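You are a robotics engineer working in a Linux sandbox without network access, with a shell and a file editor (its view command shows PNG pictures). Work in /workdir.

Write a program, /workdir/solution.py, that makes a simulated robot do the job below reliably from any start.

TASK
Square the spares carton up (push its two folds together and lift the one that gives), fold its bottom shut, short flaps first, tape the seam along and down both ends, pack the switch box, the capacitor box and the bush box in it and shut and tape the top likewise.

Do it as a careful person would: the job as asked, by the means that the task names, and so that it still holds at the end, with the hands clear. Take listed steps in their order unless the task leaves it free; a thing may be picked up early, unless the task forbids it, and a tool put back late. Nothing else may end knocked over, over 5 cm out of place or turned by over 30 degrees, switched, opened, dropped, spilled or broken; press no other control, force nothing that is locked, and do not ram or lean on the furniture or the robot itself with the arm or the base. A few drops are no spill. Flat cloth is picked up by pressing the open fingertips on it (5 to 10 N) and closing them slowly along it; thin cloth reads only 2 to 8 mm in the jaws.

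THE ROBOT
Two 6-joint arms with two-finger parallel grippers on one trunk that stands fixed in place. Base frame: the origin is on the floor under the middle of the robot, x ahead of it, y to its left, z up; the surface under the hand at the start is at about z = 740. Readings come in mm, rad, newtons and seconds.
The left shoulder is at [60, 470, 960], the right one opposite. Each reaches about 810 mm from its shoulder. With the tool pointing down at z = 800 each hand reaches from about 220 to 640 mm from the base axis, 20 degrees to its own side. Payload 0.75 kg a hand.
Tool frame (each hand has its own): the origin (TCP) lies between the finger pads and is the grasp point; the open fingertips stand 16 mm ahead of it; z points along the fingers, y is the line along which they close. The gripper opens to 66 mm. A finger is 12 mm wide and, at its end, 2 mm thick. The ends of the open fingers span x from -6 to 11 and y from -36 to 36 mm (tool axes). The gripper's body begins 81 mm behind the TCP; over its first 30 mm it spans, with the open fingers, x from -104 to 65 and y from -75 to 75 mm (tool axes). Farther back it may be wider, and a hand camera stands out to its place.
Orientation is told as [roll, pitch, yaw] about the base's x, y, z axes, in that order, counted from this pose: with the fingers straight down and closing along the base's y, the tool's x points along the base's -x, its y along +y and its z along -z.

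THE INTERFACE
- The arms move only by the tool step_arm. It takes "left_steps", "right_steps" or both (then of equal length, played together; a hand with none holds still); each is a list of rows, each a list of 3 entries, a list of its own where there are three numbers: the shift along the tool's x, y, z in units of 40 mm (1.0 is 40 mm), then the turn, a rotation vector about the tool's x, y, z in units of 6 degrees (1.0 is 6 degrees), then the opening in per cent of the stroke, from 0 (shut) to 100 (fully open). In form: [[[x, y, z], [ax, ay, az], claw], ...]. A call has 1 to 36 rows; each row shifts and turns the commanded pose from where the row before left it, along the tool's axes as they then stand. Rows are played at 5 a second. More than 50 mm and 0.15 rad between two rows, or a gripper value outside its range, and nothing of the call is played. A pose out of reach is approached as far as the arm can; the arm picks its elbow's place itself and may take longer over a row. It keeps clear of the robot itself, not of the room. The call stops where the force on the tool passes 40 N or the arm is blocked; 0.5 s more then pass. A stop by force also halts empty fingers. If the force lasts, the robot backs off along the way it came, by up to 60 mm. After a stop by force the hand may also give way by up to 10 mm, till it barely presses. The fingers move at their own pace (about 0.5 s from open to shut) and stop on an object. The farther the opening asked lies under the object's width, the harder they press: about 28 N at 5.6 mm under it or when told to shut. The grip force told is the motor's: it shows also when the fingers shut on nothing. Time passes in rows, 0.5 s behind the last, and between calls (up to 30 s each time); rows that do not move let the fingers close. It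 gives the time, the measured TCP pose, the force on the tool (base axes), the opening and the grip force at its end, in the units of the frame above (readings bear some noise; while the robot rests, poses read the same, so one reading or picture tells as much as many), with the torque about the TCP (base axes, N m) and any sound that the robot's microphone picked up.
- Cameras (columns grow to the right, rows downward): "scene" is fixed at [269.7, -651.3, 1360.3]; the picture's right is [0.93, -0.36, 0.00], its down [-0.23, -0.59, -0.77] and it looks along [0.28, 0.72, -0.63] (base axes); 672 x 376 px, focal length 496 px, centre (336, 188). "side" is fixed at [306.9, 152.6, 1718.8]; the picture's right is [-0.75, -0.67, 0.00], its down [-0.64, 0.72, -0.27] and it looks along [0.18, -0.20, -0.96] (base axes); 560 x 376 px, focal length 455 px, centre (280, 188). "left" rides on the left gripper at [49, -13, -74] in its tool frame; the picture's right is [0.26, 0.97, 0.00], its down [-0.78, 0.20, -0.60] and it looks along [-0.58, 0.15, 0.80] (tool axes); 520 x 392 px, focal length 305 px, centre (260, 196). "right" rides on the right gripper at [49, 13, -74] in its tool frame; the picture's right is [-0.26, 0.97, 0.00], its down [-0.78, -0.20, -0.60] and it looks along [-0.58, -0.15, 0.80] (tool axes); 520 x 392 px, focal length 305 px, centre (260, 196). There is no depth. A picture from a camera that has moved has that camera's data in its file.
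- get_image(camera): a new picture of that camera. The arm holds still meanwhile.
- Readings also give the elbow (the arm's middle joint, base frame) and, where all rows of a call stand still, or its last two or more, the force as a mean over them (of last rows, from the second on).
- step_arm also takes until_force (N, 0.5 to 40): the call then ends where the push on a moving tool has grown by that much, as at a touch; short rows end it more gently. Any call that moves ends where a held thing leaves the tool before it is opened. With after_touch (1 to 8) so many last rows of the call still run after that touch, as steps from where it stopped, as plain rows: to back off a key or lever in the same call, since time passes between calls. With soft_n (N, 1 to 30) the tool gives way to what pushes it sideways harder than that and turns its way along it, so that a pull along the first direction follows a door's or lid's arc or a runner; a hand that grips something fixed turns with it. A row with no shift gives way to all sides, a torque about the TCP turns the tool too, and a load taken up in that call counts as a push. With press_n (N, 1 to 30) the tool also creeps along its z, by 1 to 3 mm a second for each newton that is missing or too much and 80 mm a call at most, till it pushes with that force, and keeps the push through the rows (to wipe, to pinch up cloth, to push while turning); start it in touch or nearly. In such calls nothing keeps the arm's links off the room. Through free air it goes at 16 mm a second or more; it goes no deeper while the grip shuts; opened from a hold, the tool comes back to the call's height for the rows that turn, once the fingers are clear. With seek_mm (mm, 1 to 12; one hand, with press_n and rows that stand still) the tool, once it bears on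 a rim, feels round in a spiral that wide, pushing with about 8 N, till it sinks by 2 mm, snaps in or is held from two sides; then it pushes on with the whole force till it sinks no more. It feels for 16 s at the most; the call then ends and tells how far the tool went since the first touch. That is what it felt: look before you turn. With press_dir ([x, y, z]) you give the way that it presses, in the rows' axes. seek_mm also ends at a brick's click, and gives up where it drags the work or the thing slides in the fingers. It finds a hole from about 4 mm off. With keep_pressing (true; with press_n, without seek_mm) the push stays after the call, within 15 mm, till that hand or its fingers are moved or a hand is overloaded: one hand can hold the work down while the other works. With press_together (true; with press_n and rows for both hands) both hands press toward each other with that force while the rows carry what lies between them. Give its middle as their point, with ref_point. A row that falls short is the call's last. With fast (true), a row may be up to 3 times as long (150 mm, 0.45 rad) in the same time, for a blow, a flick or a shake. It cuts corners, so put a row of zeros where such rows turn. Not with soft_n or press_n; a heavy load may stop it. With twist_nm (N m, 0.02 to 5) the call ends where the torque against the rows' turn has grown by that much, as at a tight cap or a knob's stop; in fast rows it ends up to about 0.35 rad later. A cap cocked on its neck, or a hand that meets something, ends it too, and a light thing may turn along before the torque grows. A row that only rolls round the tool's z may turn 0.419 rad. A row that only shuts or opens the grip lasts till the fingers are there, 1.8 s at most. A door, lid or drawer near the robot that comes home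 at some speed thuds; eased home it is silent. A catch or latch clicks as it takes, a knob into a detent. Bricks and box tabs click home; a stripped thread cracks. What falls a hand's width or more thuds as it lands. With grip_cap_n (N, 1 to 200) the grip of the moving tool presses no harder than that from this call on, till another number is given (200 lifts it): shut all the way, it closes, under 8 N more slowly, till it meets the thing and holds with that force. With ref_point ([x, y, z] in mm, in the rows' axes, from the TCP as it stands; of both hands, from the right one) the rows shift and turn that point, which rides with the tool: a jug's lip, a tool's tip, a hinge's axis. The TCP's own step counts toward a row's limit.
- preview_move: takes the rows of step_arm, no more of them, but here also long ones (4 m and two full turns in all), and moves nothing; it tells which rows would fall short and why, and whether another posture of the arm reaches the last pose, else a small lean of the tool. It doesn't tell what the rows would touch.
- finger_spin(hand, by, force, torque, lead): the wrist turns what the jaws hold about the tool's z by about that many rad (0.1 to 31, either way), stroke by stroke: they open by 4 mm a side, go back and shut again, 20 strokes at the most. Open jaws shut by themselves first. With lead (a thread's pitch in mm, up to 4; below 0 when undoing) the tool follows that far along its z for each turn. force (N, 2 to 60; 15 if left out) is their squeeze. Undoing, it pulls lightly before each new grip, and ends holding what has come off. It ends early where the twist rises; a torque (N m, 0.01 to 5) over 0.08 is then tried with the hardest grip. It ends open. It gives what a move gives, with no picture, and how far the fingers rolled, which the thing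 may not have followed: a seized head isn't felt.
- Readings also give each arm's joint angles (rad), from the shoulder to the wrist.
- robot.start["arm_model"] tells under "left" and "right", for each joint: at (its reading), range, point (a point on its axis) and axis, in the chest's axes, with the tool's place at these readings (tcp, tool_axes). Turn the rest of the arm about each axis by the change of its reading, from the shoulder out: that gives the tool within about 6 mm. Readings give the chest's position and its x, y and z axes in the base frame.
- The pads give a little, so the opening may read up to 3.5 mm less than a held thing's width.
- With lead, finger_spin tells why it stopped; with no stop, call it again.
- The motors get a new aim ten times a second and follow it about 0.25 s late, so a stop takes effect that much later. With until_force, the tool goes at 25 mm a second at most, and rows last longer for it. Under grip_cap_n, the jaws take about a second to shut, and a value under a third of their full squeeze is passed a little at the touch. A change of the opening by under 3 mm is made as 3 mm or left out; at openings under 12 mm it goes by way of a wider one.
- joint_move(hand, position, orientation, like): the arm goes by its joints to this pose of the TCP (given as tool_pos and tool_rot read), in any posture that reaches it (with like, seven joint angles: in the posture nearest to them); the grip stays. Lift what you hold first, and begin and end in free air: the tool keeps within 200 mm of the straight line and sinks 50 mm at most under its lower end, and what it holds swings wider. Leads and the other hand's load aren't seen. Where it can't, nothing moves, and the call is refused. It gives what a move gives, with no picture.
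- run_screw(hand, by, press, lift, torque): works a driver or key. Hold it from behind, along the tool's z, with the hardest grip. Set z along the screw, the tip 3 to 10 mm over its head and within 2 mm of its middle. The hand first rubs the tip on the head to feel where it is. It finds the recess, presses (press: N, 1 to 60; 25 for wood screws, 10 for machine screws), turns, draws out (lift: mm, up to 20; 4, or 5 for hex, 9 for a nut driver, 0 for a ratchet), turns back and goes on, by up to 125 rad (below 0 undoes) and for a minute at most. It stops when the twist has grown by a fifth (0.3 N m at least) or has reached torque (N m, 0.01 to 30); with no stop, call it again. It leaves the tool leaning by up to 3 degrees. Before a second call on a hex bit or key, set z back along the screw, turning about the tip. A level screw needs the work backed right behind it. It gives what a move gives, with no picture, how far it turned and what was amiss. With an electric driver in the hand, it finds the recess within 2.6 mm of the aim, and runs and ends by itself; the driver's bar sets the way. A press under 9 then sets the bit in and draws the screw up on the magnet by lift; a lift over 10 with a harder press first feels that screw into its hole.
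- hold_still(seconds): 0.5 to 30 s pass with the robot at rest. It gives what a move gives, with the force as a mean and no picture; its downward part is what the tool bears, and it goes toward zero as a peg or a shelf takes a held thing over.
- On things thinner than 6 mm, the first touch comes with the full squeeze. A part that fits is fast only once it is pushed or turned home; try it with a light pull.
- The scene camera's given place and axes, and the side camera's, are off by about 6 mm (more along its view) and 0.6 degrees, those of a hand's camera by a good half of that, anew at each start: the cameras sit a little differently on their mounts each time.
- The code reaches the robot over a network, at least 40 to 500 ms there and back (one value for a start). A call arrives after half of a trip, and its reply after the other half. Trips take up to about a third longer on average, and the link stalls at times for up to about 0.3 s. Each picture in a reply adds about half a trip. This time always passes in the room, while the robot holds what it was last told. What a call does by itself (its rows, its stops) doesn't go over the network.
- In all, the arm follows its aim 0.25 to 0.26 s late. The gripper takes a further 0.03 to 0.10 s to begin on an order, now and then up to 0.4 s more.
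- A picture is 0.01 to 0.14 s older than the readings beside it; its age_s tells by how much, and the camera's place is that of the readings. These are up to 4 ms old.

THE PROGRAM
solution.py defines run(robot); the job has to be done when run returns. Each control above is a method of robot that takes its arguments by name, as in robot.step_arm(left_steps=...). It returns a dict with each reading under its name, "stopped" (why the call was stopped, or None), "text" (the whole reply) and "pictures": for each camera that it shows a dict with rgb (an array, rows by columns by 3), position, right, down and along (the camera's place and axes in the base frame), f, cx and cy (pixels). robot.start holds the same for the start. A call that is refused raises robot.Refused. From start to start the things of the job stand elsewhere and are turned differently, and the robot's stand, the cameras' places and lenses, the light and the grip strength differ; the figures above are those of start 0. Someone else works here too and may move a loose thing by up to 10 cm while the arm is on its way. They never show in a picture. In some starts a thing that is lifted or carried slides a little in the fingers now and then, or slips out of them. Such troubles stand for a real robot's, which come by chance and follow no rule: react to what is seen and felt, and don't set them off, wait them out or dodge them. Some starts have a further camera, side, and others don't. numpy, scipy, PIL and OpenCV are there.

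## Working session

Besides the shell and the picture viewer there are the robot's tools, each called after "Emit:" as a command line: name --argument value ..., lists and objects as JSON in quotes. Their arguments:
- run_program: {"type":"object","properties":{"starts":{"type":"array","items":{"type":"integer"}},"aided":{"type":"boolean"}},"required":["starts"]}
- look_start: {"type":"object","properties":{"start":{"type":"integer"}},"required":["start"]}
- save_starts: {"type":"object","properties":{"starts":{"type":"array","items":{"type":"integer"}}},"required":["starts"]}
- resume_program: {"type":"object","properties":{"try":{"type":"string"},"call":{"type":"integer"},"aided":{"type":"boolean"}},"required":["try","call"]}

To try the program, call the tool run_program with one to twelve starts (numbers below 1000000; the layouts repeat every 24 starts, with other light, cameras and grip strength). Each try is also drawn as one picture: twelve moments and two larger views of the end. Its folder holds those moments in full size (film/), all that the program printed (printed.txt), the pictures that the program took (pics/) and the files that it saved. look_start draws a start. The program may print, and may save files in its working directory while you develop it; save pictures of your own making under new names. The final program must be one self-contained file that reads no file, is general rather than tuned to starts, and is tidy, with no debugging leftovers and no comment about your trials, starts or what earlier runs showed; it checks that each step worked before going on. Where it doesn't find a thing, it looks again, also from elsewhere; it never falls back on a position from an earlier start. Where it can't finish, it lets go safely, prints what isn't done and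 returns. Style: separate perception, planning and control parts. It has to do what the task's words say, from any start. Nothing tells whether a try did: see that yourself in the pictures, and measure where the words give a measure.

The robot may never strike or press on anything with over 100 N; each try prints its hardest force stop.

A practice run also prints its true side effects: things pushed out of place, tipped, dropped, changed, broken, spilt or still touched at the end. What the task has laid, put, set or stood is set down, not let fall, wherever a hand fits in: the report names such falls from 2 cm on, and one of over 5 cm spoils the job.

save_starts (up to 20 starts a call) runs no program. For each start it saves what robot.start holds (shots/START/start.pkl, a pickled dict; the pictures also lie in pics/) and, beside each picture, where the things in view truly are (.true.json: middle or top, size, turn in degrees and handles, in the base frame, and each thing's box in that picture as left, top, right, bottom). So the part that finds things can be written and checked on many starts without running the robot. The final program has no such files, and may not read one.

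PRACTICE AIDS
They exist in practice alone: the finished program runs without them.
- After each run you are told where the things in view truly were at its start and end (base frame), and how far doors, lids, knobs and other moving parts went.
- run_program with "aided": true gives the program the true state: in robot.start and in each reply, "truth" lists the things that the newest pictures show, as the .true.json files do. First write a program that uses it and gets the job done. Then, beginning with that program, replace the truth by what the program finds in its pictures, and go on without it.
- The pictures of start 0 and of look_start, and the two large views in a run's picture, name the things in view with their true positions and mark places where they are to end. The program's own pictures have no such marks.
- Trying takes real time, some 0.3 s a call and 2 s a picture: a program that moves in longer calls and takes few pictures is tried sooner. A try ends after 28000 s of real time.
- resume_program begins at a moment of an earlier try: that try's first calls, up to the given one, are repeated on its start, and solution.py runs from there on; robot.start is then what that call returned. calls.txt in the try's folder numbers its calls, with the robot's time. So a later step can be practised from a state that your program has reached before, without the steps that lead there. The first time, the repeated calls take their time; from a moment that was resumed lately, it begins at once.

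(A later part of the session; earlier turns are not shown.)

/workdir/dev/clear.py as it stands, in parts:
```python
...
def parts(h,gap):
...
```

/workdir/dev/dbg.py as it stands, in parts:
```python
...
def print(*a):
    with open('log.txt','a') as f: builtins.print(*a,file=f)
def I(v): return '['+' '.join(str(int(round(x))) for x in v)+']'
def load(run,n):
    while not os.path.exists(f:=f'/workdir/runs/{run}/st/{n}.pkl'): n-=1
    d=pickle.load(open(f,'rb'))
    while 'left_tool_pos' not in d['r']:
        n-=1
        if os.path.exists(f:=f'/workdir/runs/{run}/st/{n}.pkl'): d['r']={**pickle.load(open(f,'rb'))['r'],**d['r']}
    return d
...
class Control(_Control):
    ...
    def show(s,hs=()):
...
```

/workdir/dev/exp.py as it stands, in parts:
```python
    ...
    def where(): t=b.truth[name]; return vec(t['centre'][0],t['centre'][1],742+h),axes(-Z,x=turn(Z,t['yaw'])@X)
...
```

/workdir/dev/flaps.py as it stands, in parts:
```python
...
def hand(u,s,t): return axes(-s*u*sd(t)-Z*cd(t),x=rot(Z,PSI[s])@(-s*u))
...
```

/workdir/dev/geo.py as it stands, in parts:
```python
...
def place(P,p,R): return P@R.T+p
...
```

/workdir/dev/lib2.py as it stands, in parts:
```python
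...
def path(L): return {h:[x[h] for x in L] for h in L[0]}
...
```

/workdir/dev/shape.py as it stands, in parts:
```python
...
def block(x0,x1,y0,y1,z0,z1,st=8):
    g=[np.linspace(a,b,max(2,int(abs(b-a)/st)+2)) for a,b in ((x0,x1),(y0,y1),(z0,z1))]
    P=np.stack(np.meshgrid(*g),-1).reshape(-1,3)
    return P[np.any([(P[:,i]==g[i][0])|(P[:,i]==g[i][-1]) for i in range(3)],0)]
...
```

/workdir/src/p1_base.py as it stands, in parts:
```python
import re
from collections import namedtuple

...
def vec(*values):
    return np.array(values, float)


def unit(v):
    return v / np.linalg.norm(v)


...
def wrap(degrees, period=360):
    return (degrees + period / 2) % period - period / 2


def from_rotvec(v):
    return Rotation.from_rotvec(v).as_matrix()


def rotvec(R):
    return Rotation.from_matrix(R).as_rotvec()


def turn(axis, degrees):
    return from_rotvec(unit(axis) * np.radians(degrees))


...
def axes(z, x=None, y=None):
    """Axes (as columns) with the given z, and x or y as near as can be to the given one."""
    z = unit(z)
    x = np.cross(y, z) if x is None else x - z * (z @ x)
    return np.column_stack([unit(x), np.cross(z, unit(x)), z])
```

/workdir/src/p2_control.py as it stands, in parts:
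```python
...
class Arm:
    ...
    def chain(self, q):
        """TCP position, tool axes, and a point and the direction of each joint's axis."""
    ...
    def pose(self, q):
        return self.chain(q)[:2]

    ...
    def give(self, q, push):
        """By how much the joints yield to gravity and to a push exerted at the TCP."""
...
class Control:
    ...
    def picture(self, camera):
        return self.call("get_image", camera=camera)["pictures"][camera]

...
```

```bash
cd /workdir; cat > dev/ba3.py <<'E'
import sys; sys.path.insert(0,'/workdir/dev')
import os; os.makedirs('/tmp/dry',exist_ok=True); os.chdir('/tmp/dry')
from dbg import *
from builtins import print
def data(s):
    V,C,R,Xp,truth=pickle.load(open(f'/workdir/cal/b{s}.pkl','rb')); D=[]
    for v,c,r in zip(V,C,R):
        if v['q'] is None: continue
        arm=Arm(1 if v['n']=='left' else -1); q=v['q']; p,Rt=v['x'][:2]; _,_,pts,dirs=arm.chain(q)
        tau=(arm.give(q,np.zeros(3))-arm.SAG)*arm.STIFFNESS
        J=np.vstack([np.cross(dirs,v['C']-pts).T,dirs.T])
        D.append(dict(n=v['n'],q=q,J=J,tau=tau,drag=v['x'][2],C=v['C'],Rt=Rt,p=p,e=np.r_[c-v['C'],rotvec(r@v['R'].T)],pts=pts,dirs=dirs))
    return D,Xp
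def sk(v): return np.array([[0,-v[2],v[1]],[v[2],0,-v[0]],[-v[1],v[0],0]])
def rigid(d,o,A=np.eye(3)): return np.block([[A,-sk(d['C']-o)@A],[0*A,A]])
TERMS=dict(off=(lambda d:d['J'],[0.02]*6),mount=(lambda d:rigid(d,d['C'],d['Rt']),[3]*3+[0.006]*3),flex=(lambda d:d['J']*d['tau'],[0.01]*6),
  lash=(lambda d:d['J']*np.tanh(d['tau']/0.05),[0.02]*6),drag=(lambda d:d['J']*d['drag'],[0.01]*6),gain=(lambda d:d['J']*d['q'],[0.01]*6),
  base=(lambda d:rigid(d,d['pts'][0]),[3]*3+[0.01]*3),sin=(lambda d:np.hstack([d['J']*np.sin(d['q']),d['J']*np.cos(d['q'])]),[0.01]*12),
  tcp=(lambda d:rigid(d,d['p'],d['Rt']),[3]*3+[0.03]*3),
  link=(lambda d:np.vstack([np.array([unit(d['pts'][2]-d['pts'][1]),unit(d['pts'][3]-d['pts'][2])]).T,np.zeros((3,2))]),[3,3]))
def fit(s,terms,show=False):
    D,Xp=data(s); w=np.r_[[1/0.5]*3,[1/0.0015]*3]; A=[]; y=[]
    sig=np.concatenate([TERMS[t][1] for t in terms]); n=len(sig); o=vec(450,0,745)
    for d in D:
        row=np.zeros((6,2*n+7)); k=0 if d['n']=='left' else n; row[:,k:k+n]=np.hstack([TERMS[t][0](d) for t in terms]); row[:,-7:-1]=rigid(d,o); row[:3,-1]=d['C']-o
        A.append(row*w[:,None]); y.append(d['e']*w)
    A=np.vstack(A); y=np.concatenate(y); S=np.r_[sig,sig,[20]*3,[.05]*3,.05]; x=np.linalg.solve(A.T@A+np.diag(1/S**2),A.T@y); r=((y-A@x).reshape(-1,6)/w)
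    if show:
        for k,h in ((0,'L'),(n,'R')):
            t=''
            for name in terms:
                m=len(TERMS[name][1]); v=x[k:k+m]*np.where(sig[k%n:k%n+m]<1,1000,1); t+=f' {name}{I(v)}'; k+=m
            print('  ',h,t)
        print('   gauge',x[-7:-4],x[-4:]*1000)
    return r,D
if __name__=='__main__':
    for terms in (['mount'],['off','mount'],['off','mount','flex'],['off','mount','lash'],['off','mount','drag'],['off','mount','gain'],['off','mount','base'],['off','mount','sin'],['off','mount','link'],['off','mount','flex','lash'],['off','mount','flex','lash','gain'],['off','mount','flex','lash','sin'],['off','mount','flex','lash','base','link']):
        print('+'.join(terms).ljust(32),*[f"{np.sqrt((r[:,:3]**2).sum(1).mean()):.2f}mm {np.degrees(np.sqrt((r[:,3:]**2).sum(1).mean())):.2f}d |" for s in (0,3,5,14) for r in [fit(s,terms)[0]]])
E
python3 dev/ba3.py
```

```text
mount                            2.44mm 1.47d | 4.48mm 1.36d | 6.90mm 2.01d | 3.10mm 2.03d |
off+mount                        0.73mm 0.13d | 0.96mm 0.15d | 1.19mm 0.17d | 0.73mm 0.11d |
off+mount+flex                   0.72mm 0.13d | 0.91mm 0.12d | 1.16mm 0.16d | 0.72mm 0.11d |
off+mount+lash                   0.73mm 0.13d | 0.96mm 0.13d | 1.19mm 0.16d | 0.73mm 0.11d |
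off+mount+drag                   0.72mm 0.13d | 0.93mm 0.14d | 1.15mm 0.17d | 0.71mm 0.11d |
off+mount+gain                   0.72mm 0.13d | 0.81mm 0.15d | 1.06mm 0.17d | 0.68mm 0.11d |
off+mount+base                   0.69mm 0.13d | 0.57mm 0.09d | 0.76mm 0.14d | 0.51mm 0.10d |
off+mount+sin                    0.71mm 0.13d | 0.78mm 0.13d | 1.02mm 0.17d | 0.65mm 0.11d |
off+mount+link                   0.71mm 0.13d | 0.70mm 0.15d | 0.92mm 0.16d | 0.60mm 0.12d |
off+mount+flex+lash              0.72mm 0.13d | 0.91mm 0.12d | 1.16mm 0.16d | 0.72mm 0.11d |
off+mount+flex+lash+gain         0.71mm 0.12d | 0.78mm 0.11d | 1.01mm 0.16d | 0.66mm 0.10d |
off+mount+flex+lash+sin          0.69mm 0.12d | 0.77mm 0.11d | 0.96mm 0.16d | 0.64mm 0.10d |
off+mount+flex+lash+base+link    0.69mm 0.13d | 0.58mm 0.09d | 0.72mm 0.14d | 0.52mm 0.09d |
```

```bash
cd /workdir; python3 - <<'E'
import sys; sys.path.insert(0,'/workdir/dev')
from ba3 import *
for s in (0,3,5,14):
    r,D=fit(s,['off','mount','base'],True)
    print(np.sqrt((r**2).mean(0))*[1,1,1,1000,1000,1000], np.abs(r).max(0)*[1,1,1,1000,1000,1000])
    out,truth,model=pickle.load(open(f'/workdir/runs/060_start{s}/cal.pkl','rb'))
    print('FK vs reading',np.abs([Arm(1 if d['n']=='left' else -1).pose(d['q'])[0]-d['p'] for d in D]).max(0), 'cam in tool',[np.mean([d['Rt'].T@(d['C']-d['p']) for d in D if d['n']==n],0) for n in ('left','right')])
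for s in (0,3,5,14): r,D=fit(s,['off','mount','base','flex','lash'],True)
E
```

```text
   L  off[4 1 2 -23 28 -23] mount[0 3 -1 0 -7 2] base[0 0 0 0 -1 -1]
   R  off[5 2 -1 -8 16 -9] mount[6 -2 -7 1 2 0] base[0 0 0 1 1 1]
   gauge [ 0.1 -0.8 -0.5] [ -0.5   6.    5.  -10.4]
[0.5 0.4 0.3 1.2 1.8 0.6] [1.9 1.9 0.7 5.1 6.2 1.9]
FK vs reading [1.1 0.7 0.7] cam in tool [array([ 48.6, -13. , -74.4]), array([ 48.5,  12.9, -73.7])]
   L  off[-7 16 -3 55 -9 -12] mount[4 2 -2 1 1 0] base[0 3 0 -4 -8 2]
   R  off[-9 -8 4 22 18 -24] mount[-6 2 6 -1 -3 -3] base[0 -3 0 0 7 -2]
   gauge [0.7 1.5 3.7] [  1.2 -14.9  -3.8  -2.2]
[0.4 0.4 0.2 1.  1.2 0.6] [1.7 1.5 1.1 4.2 3.4 1.7]
FK vs reading [0.6 0.5 0.8] cam in tool [array([ 48.7, -12.9, -74.5]), array([ 48.7,  12.9, -73.5])]
   L  off[-8 7 -3 36 18 -46] mount[8 -1 -4 -2 4 4] base[0 3 -1 -1 -4 2]
   R  off[-18 0 -3 71 26 -8] mount[-2 2 6 -6 -4 -1] base[0 -3 1 6 3 -5]
   gauge [ 1.1 -2.6  2.4] [-10.3 -14.9  11.7 -10.3]
[0.5 0.5 0.4 1.5 1.8 0.9] [1.5 1.5 0.9 5.6 5.6 2.1]
FK vs reading [0.8 0.5 0.8] cam in tool [array([ 48.7, -13. , -74.3]), array([ 48.5,  12.8, -73.7])]
   L  off[-9 -2 -2 37 -23 -44] mount[2 -2 -3 -1 3 4] base[0 1 0 0 -4 2]
   R  off[-1 -11 -1 0 -27 41] mount[3 0 -5 -1 1 4] base[0 -1 0 0 5 0]
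   gauge [-5.4  1.6 -6.3] [ 3.8  6.9 13.  -6.2]
[0.3 0.3 0.3 1.  1.3 0.6] [0.8 0.7 0.8 2.  4.3 1.6]
FK vs reading [0.7 0.7 0.8] cam in tool [array([ 48.7, -13. , -74.4]), array([ 48.4,  12.8, -73.6])]
   L  off[4 1 1 -23 28 -23] mount[0 3 -1 0 -7 2] base[0 0 0 0 -1 -1] flex[0 0 1 -3 1 0] lash[0 1 1 1 0 0]
   R  off[4 1 0 -8 16 -9] mount[6 -2 -7 1 2 0] base[0 0 0 2 1 1] flex[0 0 0 -3 3 0] lash[0 1 0 1 0 0]
   gauge [ 0.1 -0.7 -0.5] [ -0.4   5.9   5.1 -10.4]
   L  off[-7 9 -2 55 -9 -12] mount[3 2 -2 1 1 0] base[0 2 0 -5 -8 2] flex[0 0 1 1 -2 0] lash[0 9 -2 0 1 0]
   R  off[-9 -4 0 21 18 -24] mount[-6 2 6 -1 -3 -3] base[0 -2 0 0 7 -2] flex[0 0 3 -2 1 0] lash[0 -4 0 1 0 0]
   gauge [0.9 1.8 3.9] [  1.5 -15.5  -3.6  -1.8]
   L  off[-8 3 1 35 18 -46] mount[8 -1 -4 -2 4 4] base[0 3 -1 -2 -3 2] flex[0 0 -3 -2 -1 0] lash[0 3 1 0 1 0]
   R  off[-18 1 1 71 26 -7] mount[-1 2 6 -7 -3 -1] base[0 -3 1 8 2 -5] flex[0 0 -3 4 9 0] lash[0 1 1 0 0 0]
   gauge [ 1.1 -2.5  2.9] [-10.2 -15.6  11.6 -11.2]
   L  off[-9 0 -1 37 -23 -44] mount[2 -2 -3 -1 3 4] base[0 2 0 -1 -3 2] flex[0 0 -1 -2 0 0] lash[0 0 -1 1 0 0]
   R  off[-1 -5 1 0 -27 41] mount[3 0 -5 -1 1 4] base[0 -1 0 1 4 0] flex[0 0 -1 -2 -2 0] lash[0 -5 1 1 0 0]
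   gauge [-5.3  1.7 -5.8] [ 3.8  6.1 13.1 -6.5]
```

```bash
cd /workdir
python3 - <<'E'
import pickle,numpy as np,cv2
T=[]
for s in (0,3,5,14):
    out,truth,model=pickle.load(open(f'/workdir/runs/060_start{s}/cal.pkl','rb'))
    for n in ('left','right'):
        O=[o for o in out if o[0]==n]; im=np.percentile([o[2]['rgb'] for o in O],60,axis=0).astype(np.uint8)
        im=(255*(im/255.)**0.6).astype(np.uint8); im=cv2.resize(im,None,fx=2,fy=2,interpolation=cv2.INTER_CUBIC)
        _,q,p,x=O[0]; R=np.array([p['right'],p['down'],p['along']]).T
        for sy in (1,-1):
            for X in (-6,6,11):
                for Y in (33,35):
                    c=R.T@(x[0]+x[1]@np.array([X,sy*Y,16])-p['position']); u=(c[:2]/c[2]*p['f']+[p['cx'],p['cy']])*2
                    cv2.circle(im,(int(u[0]),int(u[1])),2,(255,0,0) if X<11 else (0,255,0),-1)
        T.append(im[140:440,170:870] )
cv2.imwrite('/workdir/view/a.png',np.vstack([np.hstack(T[i:i+2]) for i in range(0,8,2)])[:,:,::-1])
E
```

```text
(no output)
```

View /workdir/view/a.png

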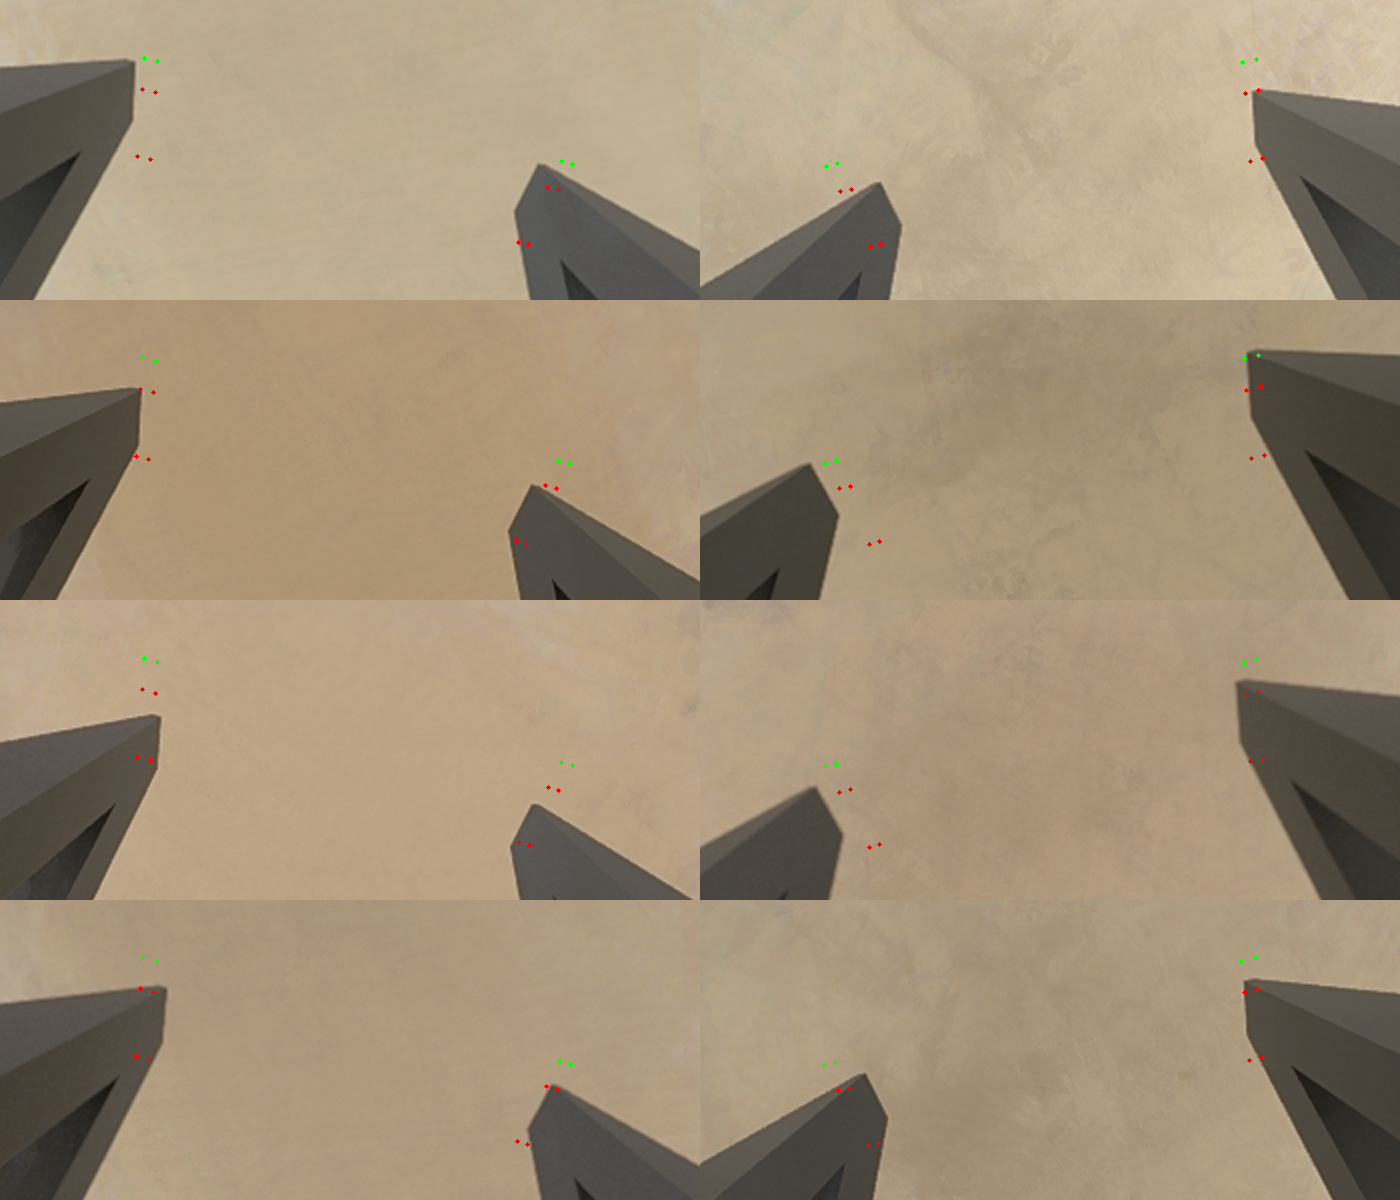

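```bash
cd /workdir; python3 - <<'E'
import sys; sys.path.insert(0,'/workdir/dev')
from ba3 import *
obs={(0,'left'):[(134,61),(133,120),(541,163),(514,211)],(0,'right'):[(880,182),(902,225),(1253,90),(1255,143)],
(3,'left'):[(140,388),(139,445),(533,484),(508,531)],(3,'right'):[(811,463),(839,515),(1247,351),(1251,418)],
(5,'left'):[(160,716),(158,768),(536,803),(511,848)],(5,'right'):[(816,787),(843,835),(1237,682),(1241,742)],
(14,'left'):[(166,988),(163,1043),(553,1083),(528,1130)],(14,'right'):[(865,1073),(888,1118),(1245,981),(1248,1037)]}
BA={(0,'left'):[0,3,-1],(0,'right'):[6,-2,-7],(3,'left'):[4,2,-2],(3,'right'):[-6,2,6],(5,'left'):[8,-1,-4],(5,'right'):[-2,2,6],(14,'left'):[2,-2,-3],(14,'right'):[3,0,-5]}
G={}
for (s,n),u in obs.items():
    out=pickle.load(open(f'/workdir/runs/060_start{s}/cal.pkl','rb'))[0]; _,q,p,x=[o for o in out if o[0]==n][0]
    R=x[1].T@np.array([p['right'],p['down'],p['along']]).T; C=x[1].T@(p['position']-x[0]); u=(np.array(u)%[700,300]+[170,140]+0.5)/2
    G[s,n]=(R,C,u,p['f'])
def res(R,C,u,f,t,g):
    P=np.array([[g[0],-g[2],g[3]],[g[1],-g[2],g[3]],[g[0],g[2],g[3]],[g[1],g[2],g[3]]]); c=(P-C-t)@R; return (c[:,:2]/c[:,2:]*f+[260,196]-u).ravel()
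g=least_squares(lambda g:np.concatenate([res(*G[k],np.array(BA[k]),g) for k in G]),[6,-6,33,16]); print(g.x,np.sqrt(np.mean(g.fun**2)))
for k in G: r=least_squares(lambda t:res(*G[k],t,g.x),np.zeros(3)); print(k,r.x,BA[k],r.fun)
E
```

```text
[ 7.3 -3.  34.3 18.9] 1.7130994401715962
(0, 'left') [-1.2  2.8 -0.7] [0, 3, -1] [ 0.5  0.2 -0.7  0.6 -0.5 -0.6  0.7 -0.3]
(0, 'right') [ 5.9 -2.2 -7.1] [6, -2, -7] [-0.  -0.6 -0.1 -0.1 -0.4  0.3  0.5  0.4]
(3, 'left') [ 3.4  1.6 -1.1] [4, 2, -2] [ 0.4  0.8 -0.8  0.3 -0.2 -0.4  0.6 -0.8]
(3, 'right') [-5.7  1.4  5.7] [-6, 2, 6] [-0.4 -0.4  0.3 -0.2 -0.1  0.6  0.3 -0.2]
(5, 'left') [ 8.2 -1.2 -3.3] [8, -1, -4] [ 0.6 -0.1 -0.7  0.1 -0.5  0.4  0.6 -0.4]
(5, 'right') [-1.9  2.8  5. ] [-2, 2, 6] [-0.4 -1.   0.2 -0.2 -0.2  0.2  0.4  0.9]
(14, 'left') [ 2.7 -2.2 -2.2] [2, -2, -3] [ 0.3  0.3 -0.6  0.7 -0.  -0.3  0.3 -0.9]
(14, 'right') [ 3.5 -0.9 -5.9] [3, 0, -5] [ 0.1  0.3  0.1  0.5 -0.4 -0.1  0.2 -0.7]
```

```bash
cd /workdir
cat > src/p3_views.py <<'E'
# ---------------------------------------------------------------------------
# Perception: pictures, and where the cameras and the arms truly are.
# ---------------------------------------------------------------------------

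TABLE = 740.0


class View:
    """One picture. `place` and `axes` (right, down, along) follow the calibration."""

    def __init__(self, camera, picture, hand=None):
        self.camera, self.rgb = camera, np.ascontiguousarray(picture["rgb"], np.uint8)
        self.f, self.centre = picture["f"], vec(picture["cx"], picture["cy"]) - 0.5
        self.place = vec(*picture["position"])
        self.axes = Rotation.from_matrix(np.transpose([picture[k] for k in ("right", "down", "along")])).as_matrix()
        self.arm = hand and hand.arm
        self.joints = hand and hand.read_joints
        p, R = self.arm.pose(self.joints) if hand else (np.zeros(3), np.eye(3))
        self.mounted = R.T @ (self.place - p), R.T @ self.axes

    def correct(self, errors):
        """Errors: shift and turn of the camera on its mount, then the offsets of its arm's joints."""
        p, R = self.arm.pose(self.joints + errors[6:]) if self.arm else (np.zeros(3), np.eye(3))
        self.place = p + R @ (self.mounted[0] + errors[:3])
        self.axes = R @ from_rotvec(errors[3:6]) @ self.mounted[1]
        return self

    def project(self, points):
        local = (points - self.place) @ self.axes
        return self.centre + self.f * local[..., :2] / np.maximum(local[..., 2:], 1)

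    def rays(self, pixels):
        flat = (pixels - self.centre) / self.f
        return flat @ self.axes[:, :2].T + self.axes[:, 2]

    def on_level(self, pixels, z):
        rays = self.rays(pixels)
        return self.place + rays * (z - self.place[2]) / rays[..., 2:]

    def homography(self, origin, across, down):
        """From the pixels of a map, which lies at `origin` with these steps, to the picture's."""
        K = np.array([[self.f, 0, self.centre[0]], [0, self.f, self.centre[1]], [0, 0, 1]])
        return K @ self.axes.T @ np.column_stack([across, down, origin - self.place])

    def mapped(self, image, origin, across, down, size):
        """An image of this view as it lies on a plane, and where the plane is in the picture."""
        H = self.homography(origin, across, down)
        flags = cv2.INTER_LINEAR | cv2.WARP_INVERSE_MAP
        ahead = H[2, 0] * np.arange(size[0]) + H[2, 1] * np.arange(size[1])[:, None] + H[2, 2] > 0
        seen = cv2.warpPerspective((~self.robot).astype(np.uint8) * 255, H, size, flags=flags) == 255
        return cv2.warpPerspective(image, H, size, flags=flags), seen & ahead

    @cached_property
    def robot(self):
        """Where the picture shows large dark grey parts."""
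        smooth = cv2.GaussianBlur(self.rgb, (0, 0), 1).astype(float)
        top, low = smooth.max(axis=2), smooth.min(axis=2)
        dark = ((top - low < 0.27 * top + 4) & (top < 110) | (top < 32)).astype(np.uint8)
        size = 9 if self.arm else 5
        return cv2.dilate(cv2.morphologyEx(dark, cv2.MORPH_OPEN, np.ones((size, size))), np.ones((7, 7))) > 0


def table_features(view):
    """Features of the picture as laid on the table: places there, turns, descriptors and pixels."""
    origin, across, down = vec(720, 420, TABLE + 5), -Y / 1.2, -X / 1.2
    grey, seen = view.mapped(cv2.cvtColor(view.rgb, cv2.COLOR_RGB2GRAY), origin, across, down, (1010, 580))
    mask = cv2.erode(seen.astype(np.uint8), np.ones((7, 7)))
    points, descriptors = cv2.SIFT_create(contrastThreshold=0.008).detectAndCompute(grey, mask)
    if len(points) < 2:
        return None
    best = np.argsort([-point.response for point in points])[:1500]
    places = np.array([points[i].pt for i in best]) - 0.25
    pixels = cv2.perspectiveTransform(places[None], view.homography(origin, across, down))[0]
    return places, np.array([points[i].angle for i in best]), descriptors[best], pixels


def matched_pixels(a, b):
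    """The pixels at which two pictures show the same spots of the table top."""
    pairs = np.array([(first.queryIdx, first.trainIdx) for first, second in cv2.BFMatcher().knnMatch(a[2], b[2], k=2)
                      if first.distance < 0.78 * second.distance], int).reshape(-1, 2)
    i, j = pairs.T
    near = (np.linalg.norm(a[0][i] - b[0][j], axis=1) < 150) & (np.abs(wrap(a[1][i] - b[1][j])) < 25)
    i, j = i[near], j[near]
    agree = cv2.findHomography(a[0][i], b[0][j], cv2.RANSAC, 5.0)[1] if len(i) >= 12 else None
    if agree is None or agree.sum() < 10:
        return None
    return a[3][i[agree[:, 0] > 0]], b[3][j[agree[:, 0] > 0]]


class Calibration:
    """Joint offsets and camera mounts, from spots of the table top that several pictures show."""

    FIXED_SPREAD = vec(6, 6, 6, 0.01, 0.01, 0.01)
    HAND_SPREAD = vec(4.5, 2.5, 4.5, 0.004, 0.004, 0.004, 0.01, 0.009, 0.005, 0.04, 0.025, 0.03)

    def __init__(self, views):
        self.views = views
        spreads = {view.camera: self.HAND_SPREAD if view.arm else self.FIXED_SPREAD for view in views}
        ends = np.cumsum([len(spread) for spread in spreads.values()])
        self.slices = {name: slice(end - len(spreads[name]), end) for name, end in zip(spreads, ends)}
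        self.spread = np.concatenate(list(spreads.values()))
        self.values = np.zeros(len(self.spread))
        features = [table_features(view) for view in views]
        self.pairs = [(views[i], views[j], *pixels) for i in range(len(views)) for j in range(i)
                      if features[i] and features[j] and (pixels := matched_pixels(features[i], features[j]))]

    def errors(self, camera):
        return (self.values * self.spread)[self.slices[camera]]

    def misses(self, values, level):
        """For each match, in pixels: how far the rays miss each other, and their meeting its expected level."""
        self.values = values
        for view in self.views:
            view.correct(self.errors(view.camera))
        out = []
        for a, b, pixels_a, pixels_b in self.pairs:
            on_a, on_b = a.on_level(pixels_a, TABLE), b.on_level(pixels_b, TABLE)
            height, doubt = level(on_a)
            slope_a, slope_b = ((on - view.place)[:, :2] / (TABLE - view.place[2]) for on, view in ((on_a, a), (on_b, b)))
            parallax = slope_a - slope_b
            miss = (on_a - on_b)[:, :2] + parallax * height[:, None]
            size = np.linalg.norm(parallax, axis=1) + 1e-6
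            grain = np.hypot(*(np.linalg.norm(on - view.place, axis=1) / view.f for on, view in ((on_a, a), (on_b, b))))
            out.append(np.column_stack([(miss[:, 0] * parallax[:, 1] - miss[:, 1] * parallax[:, 0]) / size / grain,
                                        (miss * parallax).sum(axis=1) / size / np.hypot(grain, size * doubt / 0.3)]))
        return np.vstack(out)

    def solve(self, level, scales):
        """`level` gives the expected height over the table at given places, and its doubt."""
        share = np.concatenate([np.full(len(pair[2]), 1 / max(len(pair[2]), 25)) for pair in self.pairs])
        for scale in scales:
            values = self.values
            miss = self.misses(values, level)
            J = np.array([(self.misses(values + 0.01 * step, level) - miss).ravel() / 0.01
                          for step in np.eye(len(values))])
            weight = np.repeat(share / (1 + (miss ** 2).sum(axis=1) / scale ** 2), 2) / (0.4 * scale) ** 2
            self.values = values - np.linalg.solve((J * weight) @ J.T + np.eye(len(values)),
                                                   (J * weight) @ miss.ravel() + values)
        return np.median(np.linalg.norm(self.misses(self.values, level), axis=1))


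def any_level(places):
    return np.full(len(places), 5.0), np.full(len(places), 6.0)
E
sed -i 's/^from collections import namedtuple/from collections import namedtuple\nfrom functools import cached_property/' src/p1_base.py
cat > dev/caltest.py <<'E'
import sys,os,types; sys.path.insert(0,'/workdir/dev'); os.makedirs('/tmp/dry',exist_ok=True); os.chdir('/tmp/dry')
from dbg import *
from builtins import print
def views(s):
    out,truth,model=pickle.load(open(f'/workdir/runs/060_start{s}/cal.pkl','rb'))
    return [View(n,p,None if q is None else types.SimpleNamespace(arm=Arm(1 if n=='left' else -1),read_joints=q)) for n,q,p,x in out],truth
def true_level(truth):
    t=truth['spares carton']; A=turn(Z,t['yaw']); c=vec(*t['centre'])+A@vec(75,0,0)
    def level(P):
        L=np.abs((P-c)@A)[:,:2]-[185,124]; d=L.max(1); return np.where(d<5,9.,0.),np.where(d<-12,3,np.where(d<20,10,0.2))
    return level
if __name__=='__main__':
  for s in map(int,sys.argv[1:]):
    V,truth=views(s); t0=time.time(); c=Calibration(V); print('pairs',len(c.pairs),sum(len(p[2]) for p in c.pairs),round(time.time()-t0)); allp=c.pairs
    c.pairs=allp[::3]; print(c.solve(any_level,(20,8,3,1.5,1,.7)))
    def tcp(c): return np.array([v.arm.pose(v.joints+c.errors(v.camera)[6:])[0] for v in V if v.arm])
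    def fix(c): return np.array([v.correct(c.errors(v.camera)).on_level(px,740) for v,px in zip(V[:2],PX)])
    a=tcp(c); print(c.solve(true_level(truth),(1.5,1,.7,.7))); ref=tcp(c); print('any vs true level',(a-ref).mean(0),(a-ref).std(0))
    PX=[v.project(vec(420,-50,740)) for v in V[:2]]; f0=fix(c)
    for n in c.slices: print(n,I(c.errors(n)*np.r_[1,1,1,[1000]*9][:len(c.errors(n))]))
    pickle.dump({n:c.errors(n) for n in c.slices},open(f'/workdir/cal/ref{s}.pkl','wb'))
    rng=np.random.default_rng(0)
    for k in (4,6,6,8,8):
        S=V[:2]+[V[i] for i in 2+rng.choice(26,k,False)]+[V[i] for i in 28+rng.choice(26,k,False)]
        c.views=S; c.pairs=[p for p in allp if p[0] in S and p[1] in S]; c.values=c.values*0; c.solve(any_level,(20,8,3,1.5,1,.7)); e0=tcp(c)-ref; m=c.solve(true_level(truth),(1.5,1,.7,.7)); e=tcp(c)-ref
        print(k,round(m,2),'any',e0.mean(0),e0.std(0),'true mean',e.mean(0),'sd',e.std(0),'fixed',(fix(c)-f0-e.mean(0))[:,:2].ravel())
E
time (python3 dev/caltest.py 0 5 > /tmp/a.txt & python3 dev/caltest.py 3 14 >/tmp/b.txt; wait); cat /tmp/a.txt /tmp/b.txt
```

```text
pairs 1398 98138 61
0.2673999471416906
0.21315723010842866
any vs true level [-0.2  0.1 -1.5] [0.1 0.3 0.3]
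scene [-2 2 -7 -4 8 7]
side [-2 -1 2 -3 6 4]
left [-1 3 -1 -1 -5 0 6 8 0 -23 28 -24]
right [5 -2 -6 -2 2 0 9 8 -3 -8 16 -8]
4 0.14 any [ 0.1  0.7 -0.6] [0.5 0.4 1.3] true mean [0.4 0.7 1.4] sd [0.5 0.7 1. ] fixed [0.8 0.7 0.7 0.3]
6 0.19 any [-1.  -0.2 -1.9] [0.3 0.4 0.6] true mean [-0.5 -0.2  0.1] sd [0.2 0.2 0.3] fixed [-0.3  0.7 -0.4 -0.2]
6 0.22 any [ 1.7 -0.4  0.1] [0.4 1.  0.3] true mean [ 1.9 -0.4  1.8] sd [0.5 1.4 0.5] fixed [ 1.3  1.6  0.9 -0.8]
8 0.17 any [-0.3  0.3 -1.8] [0.3 0.3 0.5] true mean [0.1 0.1 0.4] sd [0.2 0.3 0.4] fixed [ 1.   7.2  0.2 -0.1]
8 0.2 any [-0.1  0.2 -1. ] [0.3 0.2 0.2] true mean [0.1 0.1 0.4] sd [0.2 0.3 0.1] fixed [ 0.1 -0.7  0.2 -0.2]
pairs 1387 82760 39
0.20731467995525527
0.2012885903012423
any vs true level [-0.3 -0.  -2.6] [0.2 0.6 0.5]
scene [-4 0 -3 6 2 3]
side [-1 -3 -7 3 6 -5]
left [8 -1 -4 -3 3 2 -16 9 -3 35 19 -49]
right [-2 2 6 -5 -3 0 -27 3 -3 70 25 -8]
4 0.18 any [-0.2 -0.1 -2. ] [0.6 0.4 1.3] true mean [-0.2 -0.   0.4] sd [0.4 0.5 0.9] fixed [-0.3 -1.3  0.2 -1.3]
6 0.18 any [-1.  -0.5 -2.4] [0.2 0.6 0.5] true mean [-0.9 -0.6  0. ] sd [0.2 0.2 0.4] fixed [-0.5 -0.6 -0.2 -0.5]
6 0.17 any [-0.4  0.2 -2.4] [0.3 0.5 0.4] true mean [0.1 0.3 0.1] sd [0.3 0.2 0.2] fixed [ 0.2 -0.2  0.3  0. ]
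8 0.2 any [-0.5 -0.  -2.7] [0.4 0.7 0.8] true mean [-0.1  0.1 -0.3] sd [0.3 0.3 0.5] fixed [-0.6 -0.6 -0.2 -0.5]
8 0.18 any [-0.8 -0.1 -3. ] [0.4 0.8 1. ] true mean [-0.1  0.1 -0.2] sd [0.2 0.1 0.5] fixed [ 0.  -0.1  0.2 -0. ]
pairs 1375 103968 36
0.2002172393439437
0.19100032103710532
any vs true level [-0.1 -0.  -2.2] [0.2 0.4 0.4]
scene [4 -3 0 -2 -1 0]
side [2 0 -3 0 -1 -3]
left [4 2 -2 -1 1 2 -16 7 0 56 -8 -13]
right [-6 1 6 -1 -1 -3 -14 6 -1 21 18 -26]
4 0.17 any [-0.8  0.7 -2.3] [0.3 0.3 0.4] true mean [-0.8  0.5 -0.1] sd [0.2 0.2 0.3] fixed [-0.1  0.2 -0.3  0.2]
6 0.14 any [-0.9 -0.9 -3.1] [0.4 0.6 0.6] true mean [-0.8 -0.9 -0.2] sd [0.3 0.2 0.2] fixed [-0.7  0.2 -0.7 -0.1]
6 0.16 any [-1.  -0.3 -3. ] [0.3 0.5 0.6] true mean [-0.9 -0.5 -0.3] sd [0.3 0.2 0.5] fixed [-0.7 -0.1 -0.9 -0.3]
8 0.16 any [-0.4 -0.4 -1.8] [0.2 0.2 0.3] true mean [-0.8 -0.2 -0.1] sd [0.2 0.2 0.2] fixed [-0.4  0.3 -0.6  0.2]
8 0.18 any [-0.3  0.1 -2.3] [0.2 0.4 0.5] true mean [-0.2  0.1 -0.1] sd [0.3 0.2 0.5] fixed [-0.1  0.6 -0.3  0.3]
pairs 1424 85590 38
0.2660251804818844
0.22655211649431423
any vs true level [-0.3  0.  -1.8] [0.1 0.4 0.3]
scene [0 -6 -3 1 -5 1]
side [3 -3 -6 -5 -5 5]
left [2 -2 -3 -1 3 1 -13 7 -5 39 -22 -48]
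right [2 -1 -7 -2 5 1 1 10 -7 -1 -28 46]
4 0.14 any [ 0.5  0.1 -1.3] [0.5 0.7 1.7] true mean [ 0.7 -0.1  1.2] sd [0.4 0.9 1.5] fixed [1.  1.8 0.9 1.6]
6 0.19 any [-0.2  0.4 -1.4] [0.4 0.4 1.4] true mean [-0.   0.6  0.7] sd [0.6 0.5 1.7] fixed [0.2 0.8 0.4 0.9]
6 0.18 any [-0.1 -0.1 -1.7] [0.4 0.3 0.3] true mean [0.1 0.1 0.7] sd [0.2 0.3 0.2] fixed [ 0.9 -0.2  0.8 -0.4]
8 0.2 any [-0.5  0.  -2.5] [0.2 0.6 0.4] true mean [-0.1 -0.  -0.2] sd [0.1 0.2 0.3] fixed [-0.1  0.3 -0.   0.1]
8 0.17 any [ 0.1 -0.3 -1.4] [0.3 0.3 0.3] true mean [ 0.2 -0.3  0.5] sd [0.2 0.4 0.2] fixed [ 0.5 -0.1  0.4 -0.2]
real	3m20.731s
user	6m13.367s
sys	0m10.976s
```

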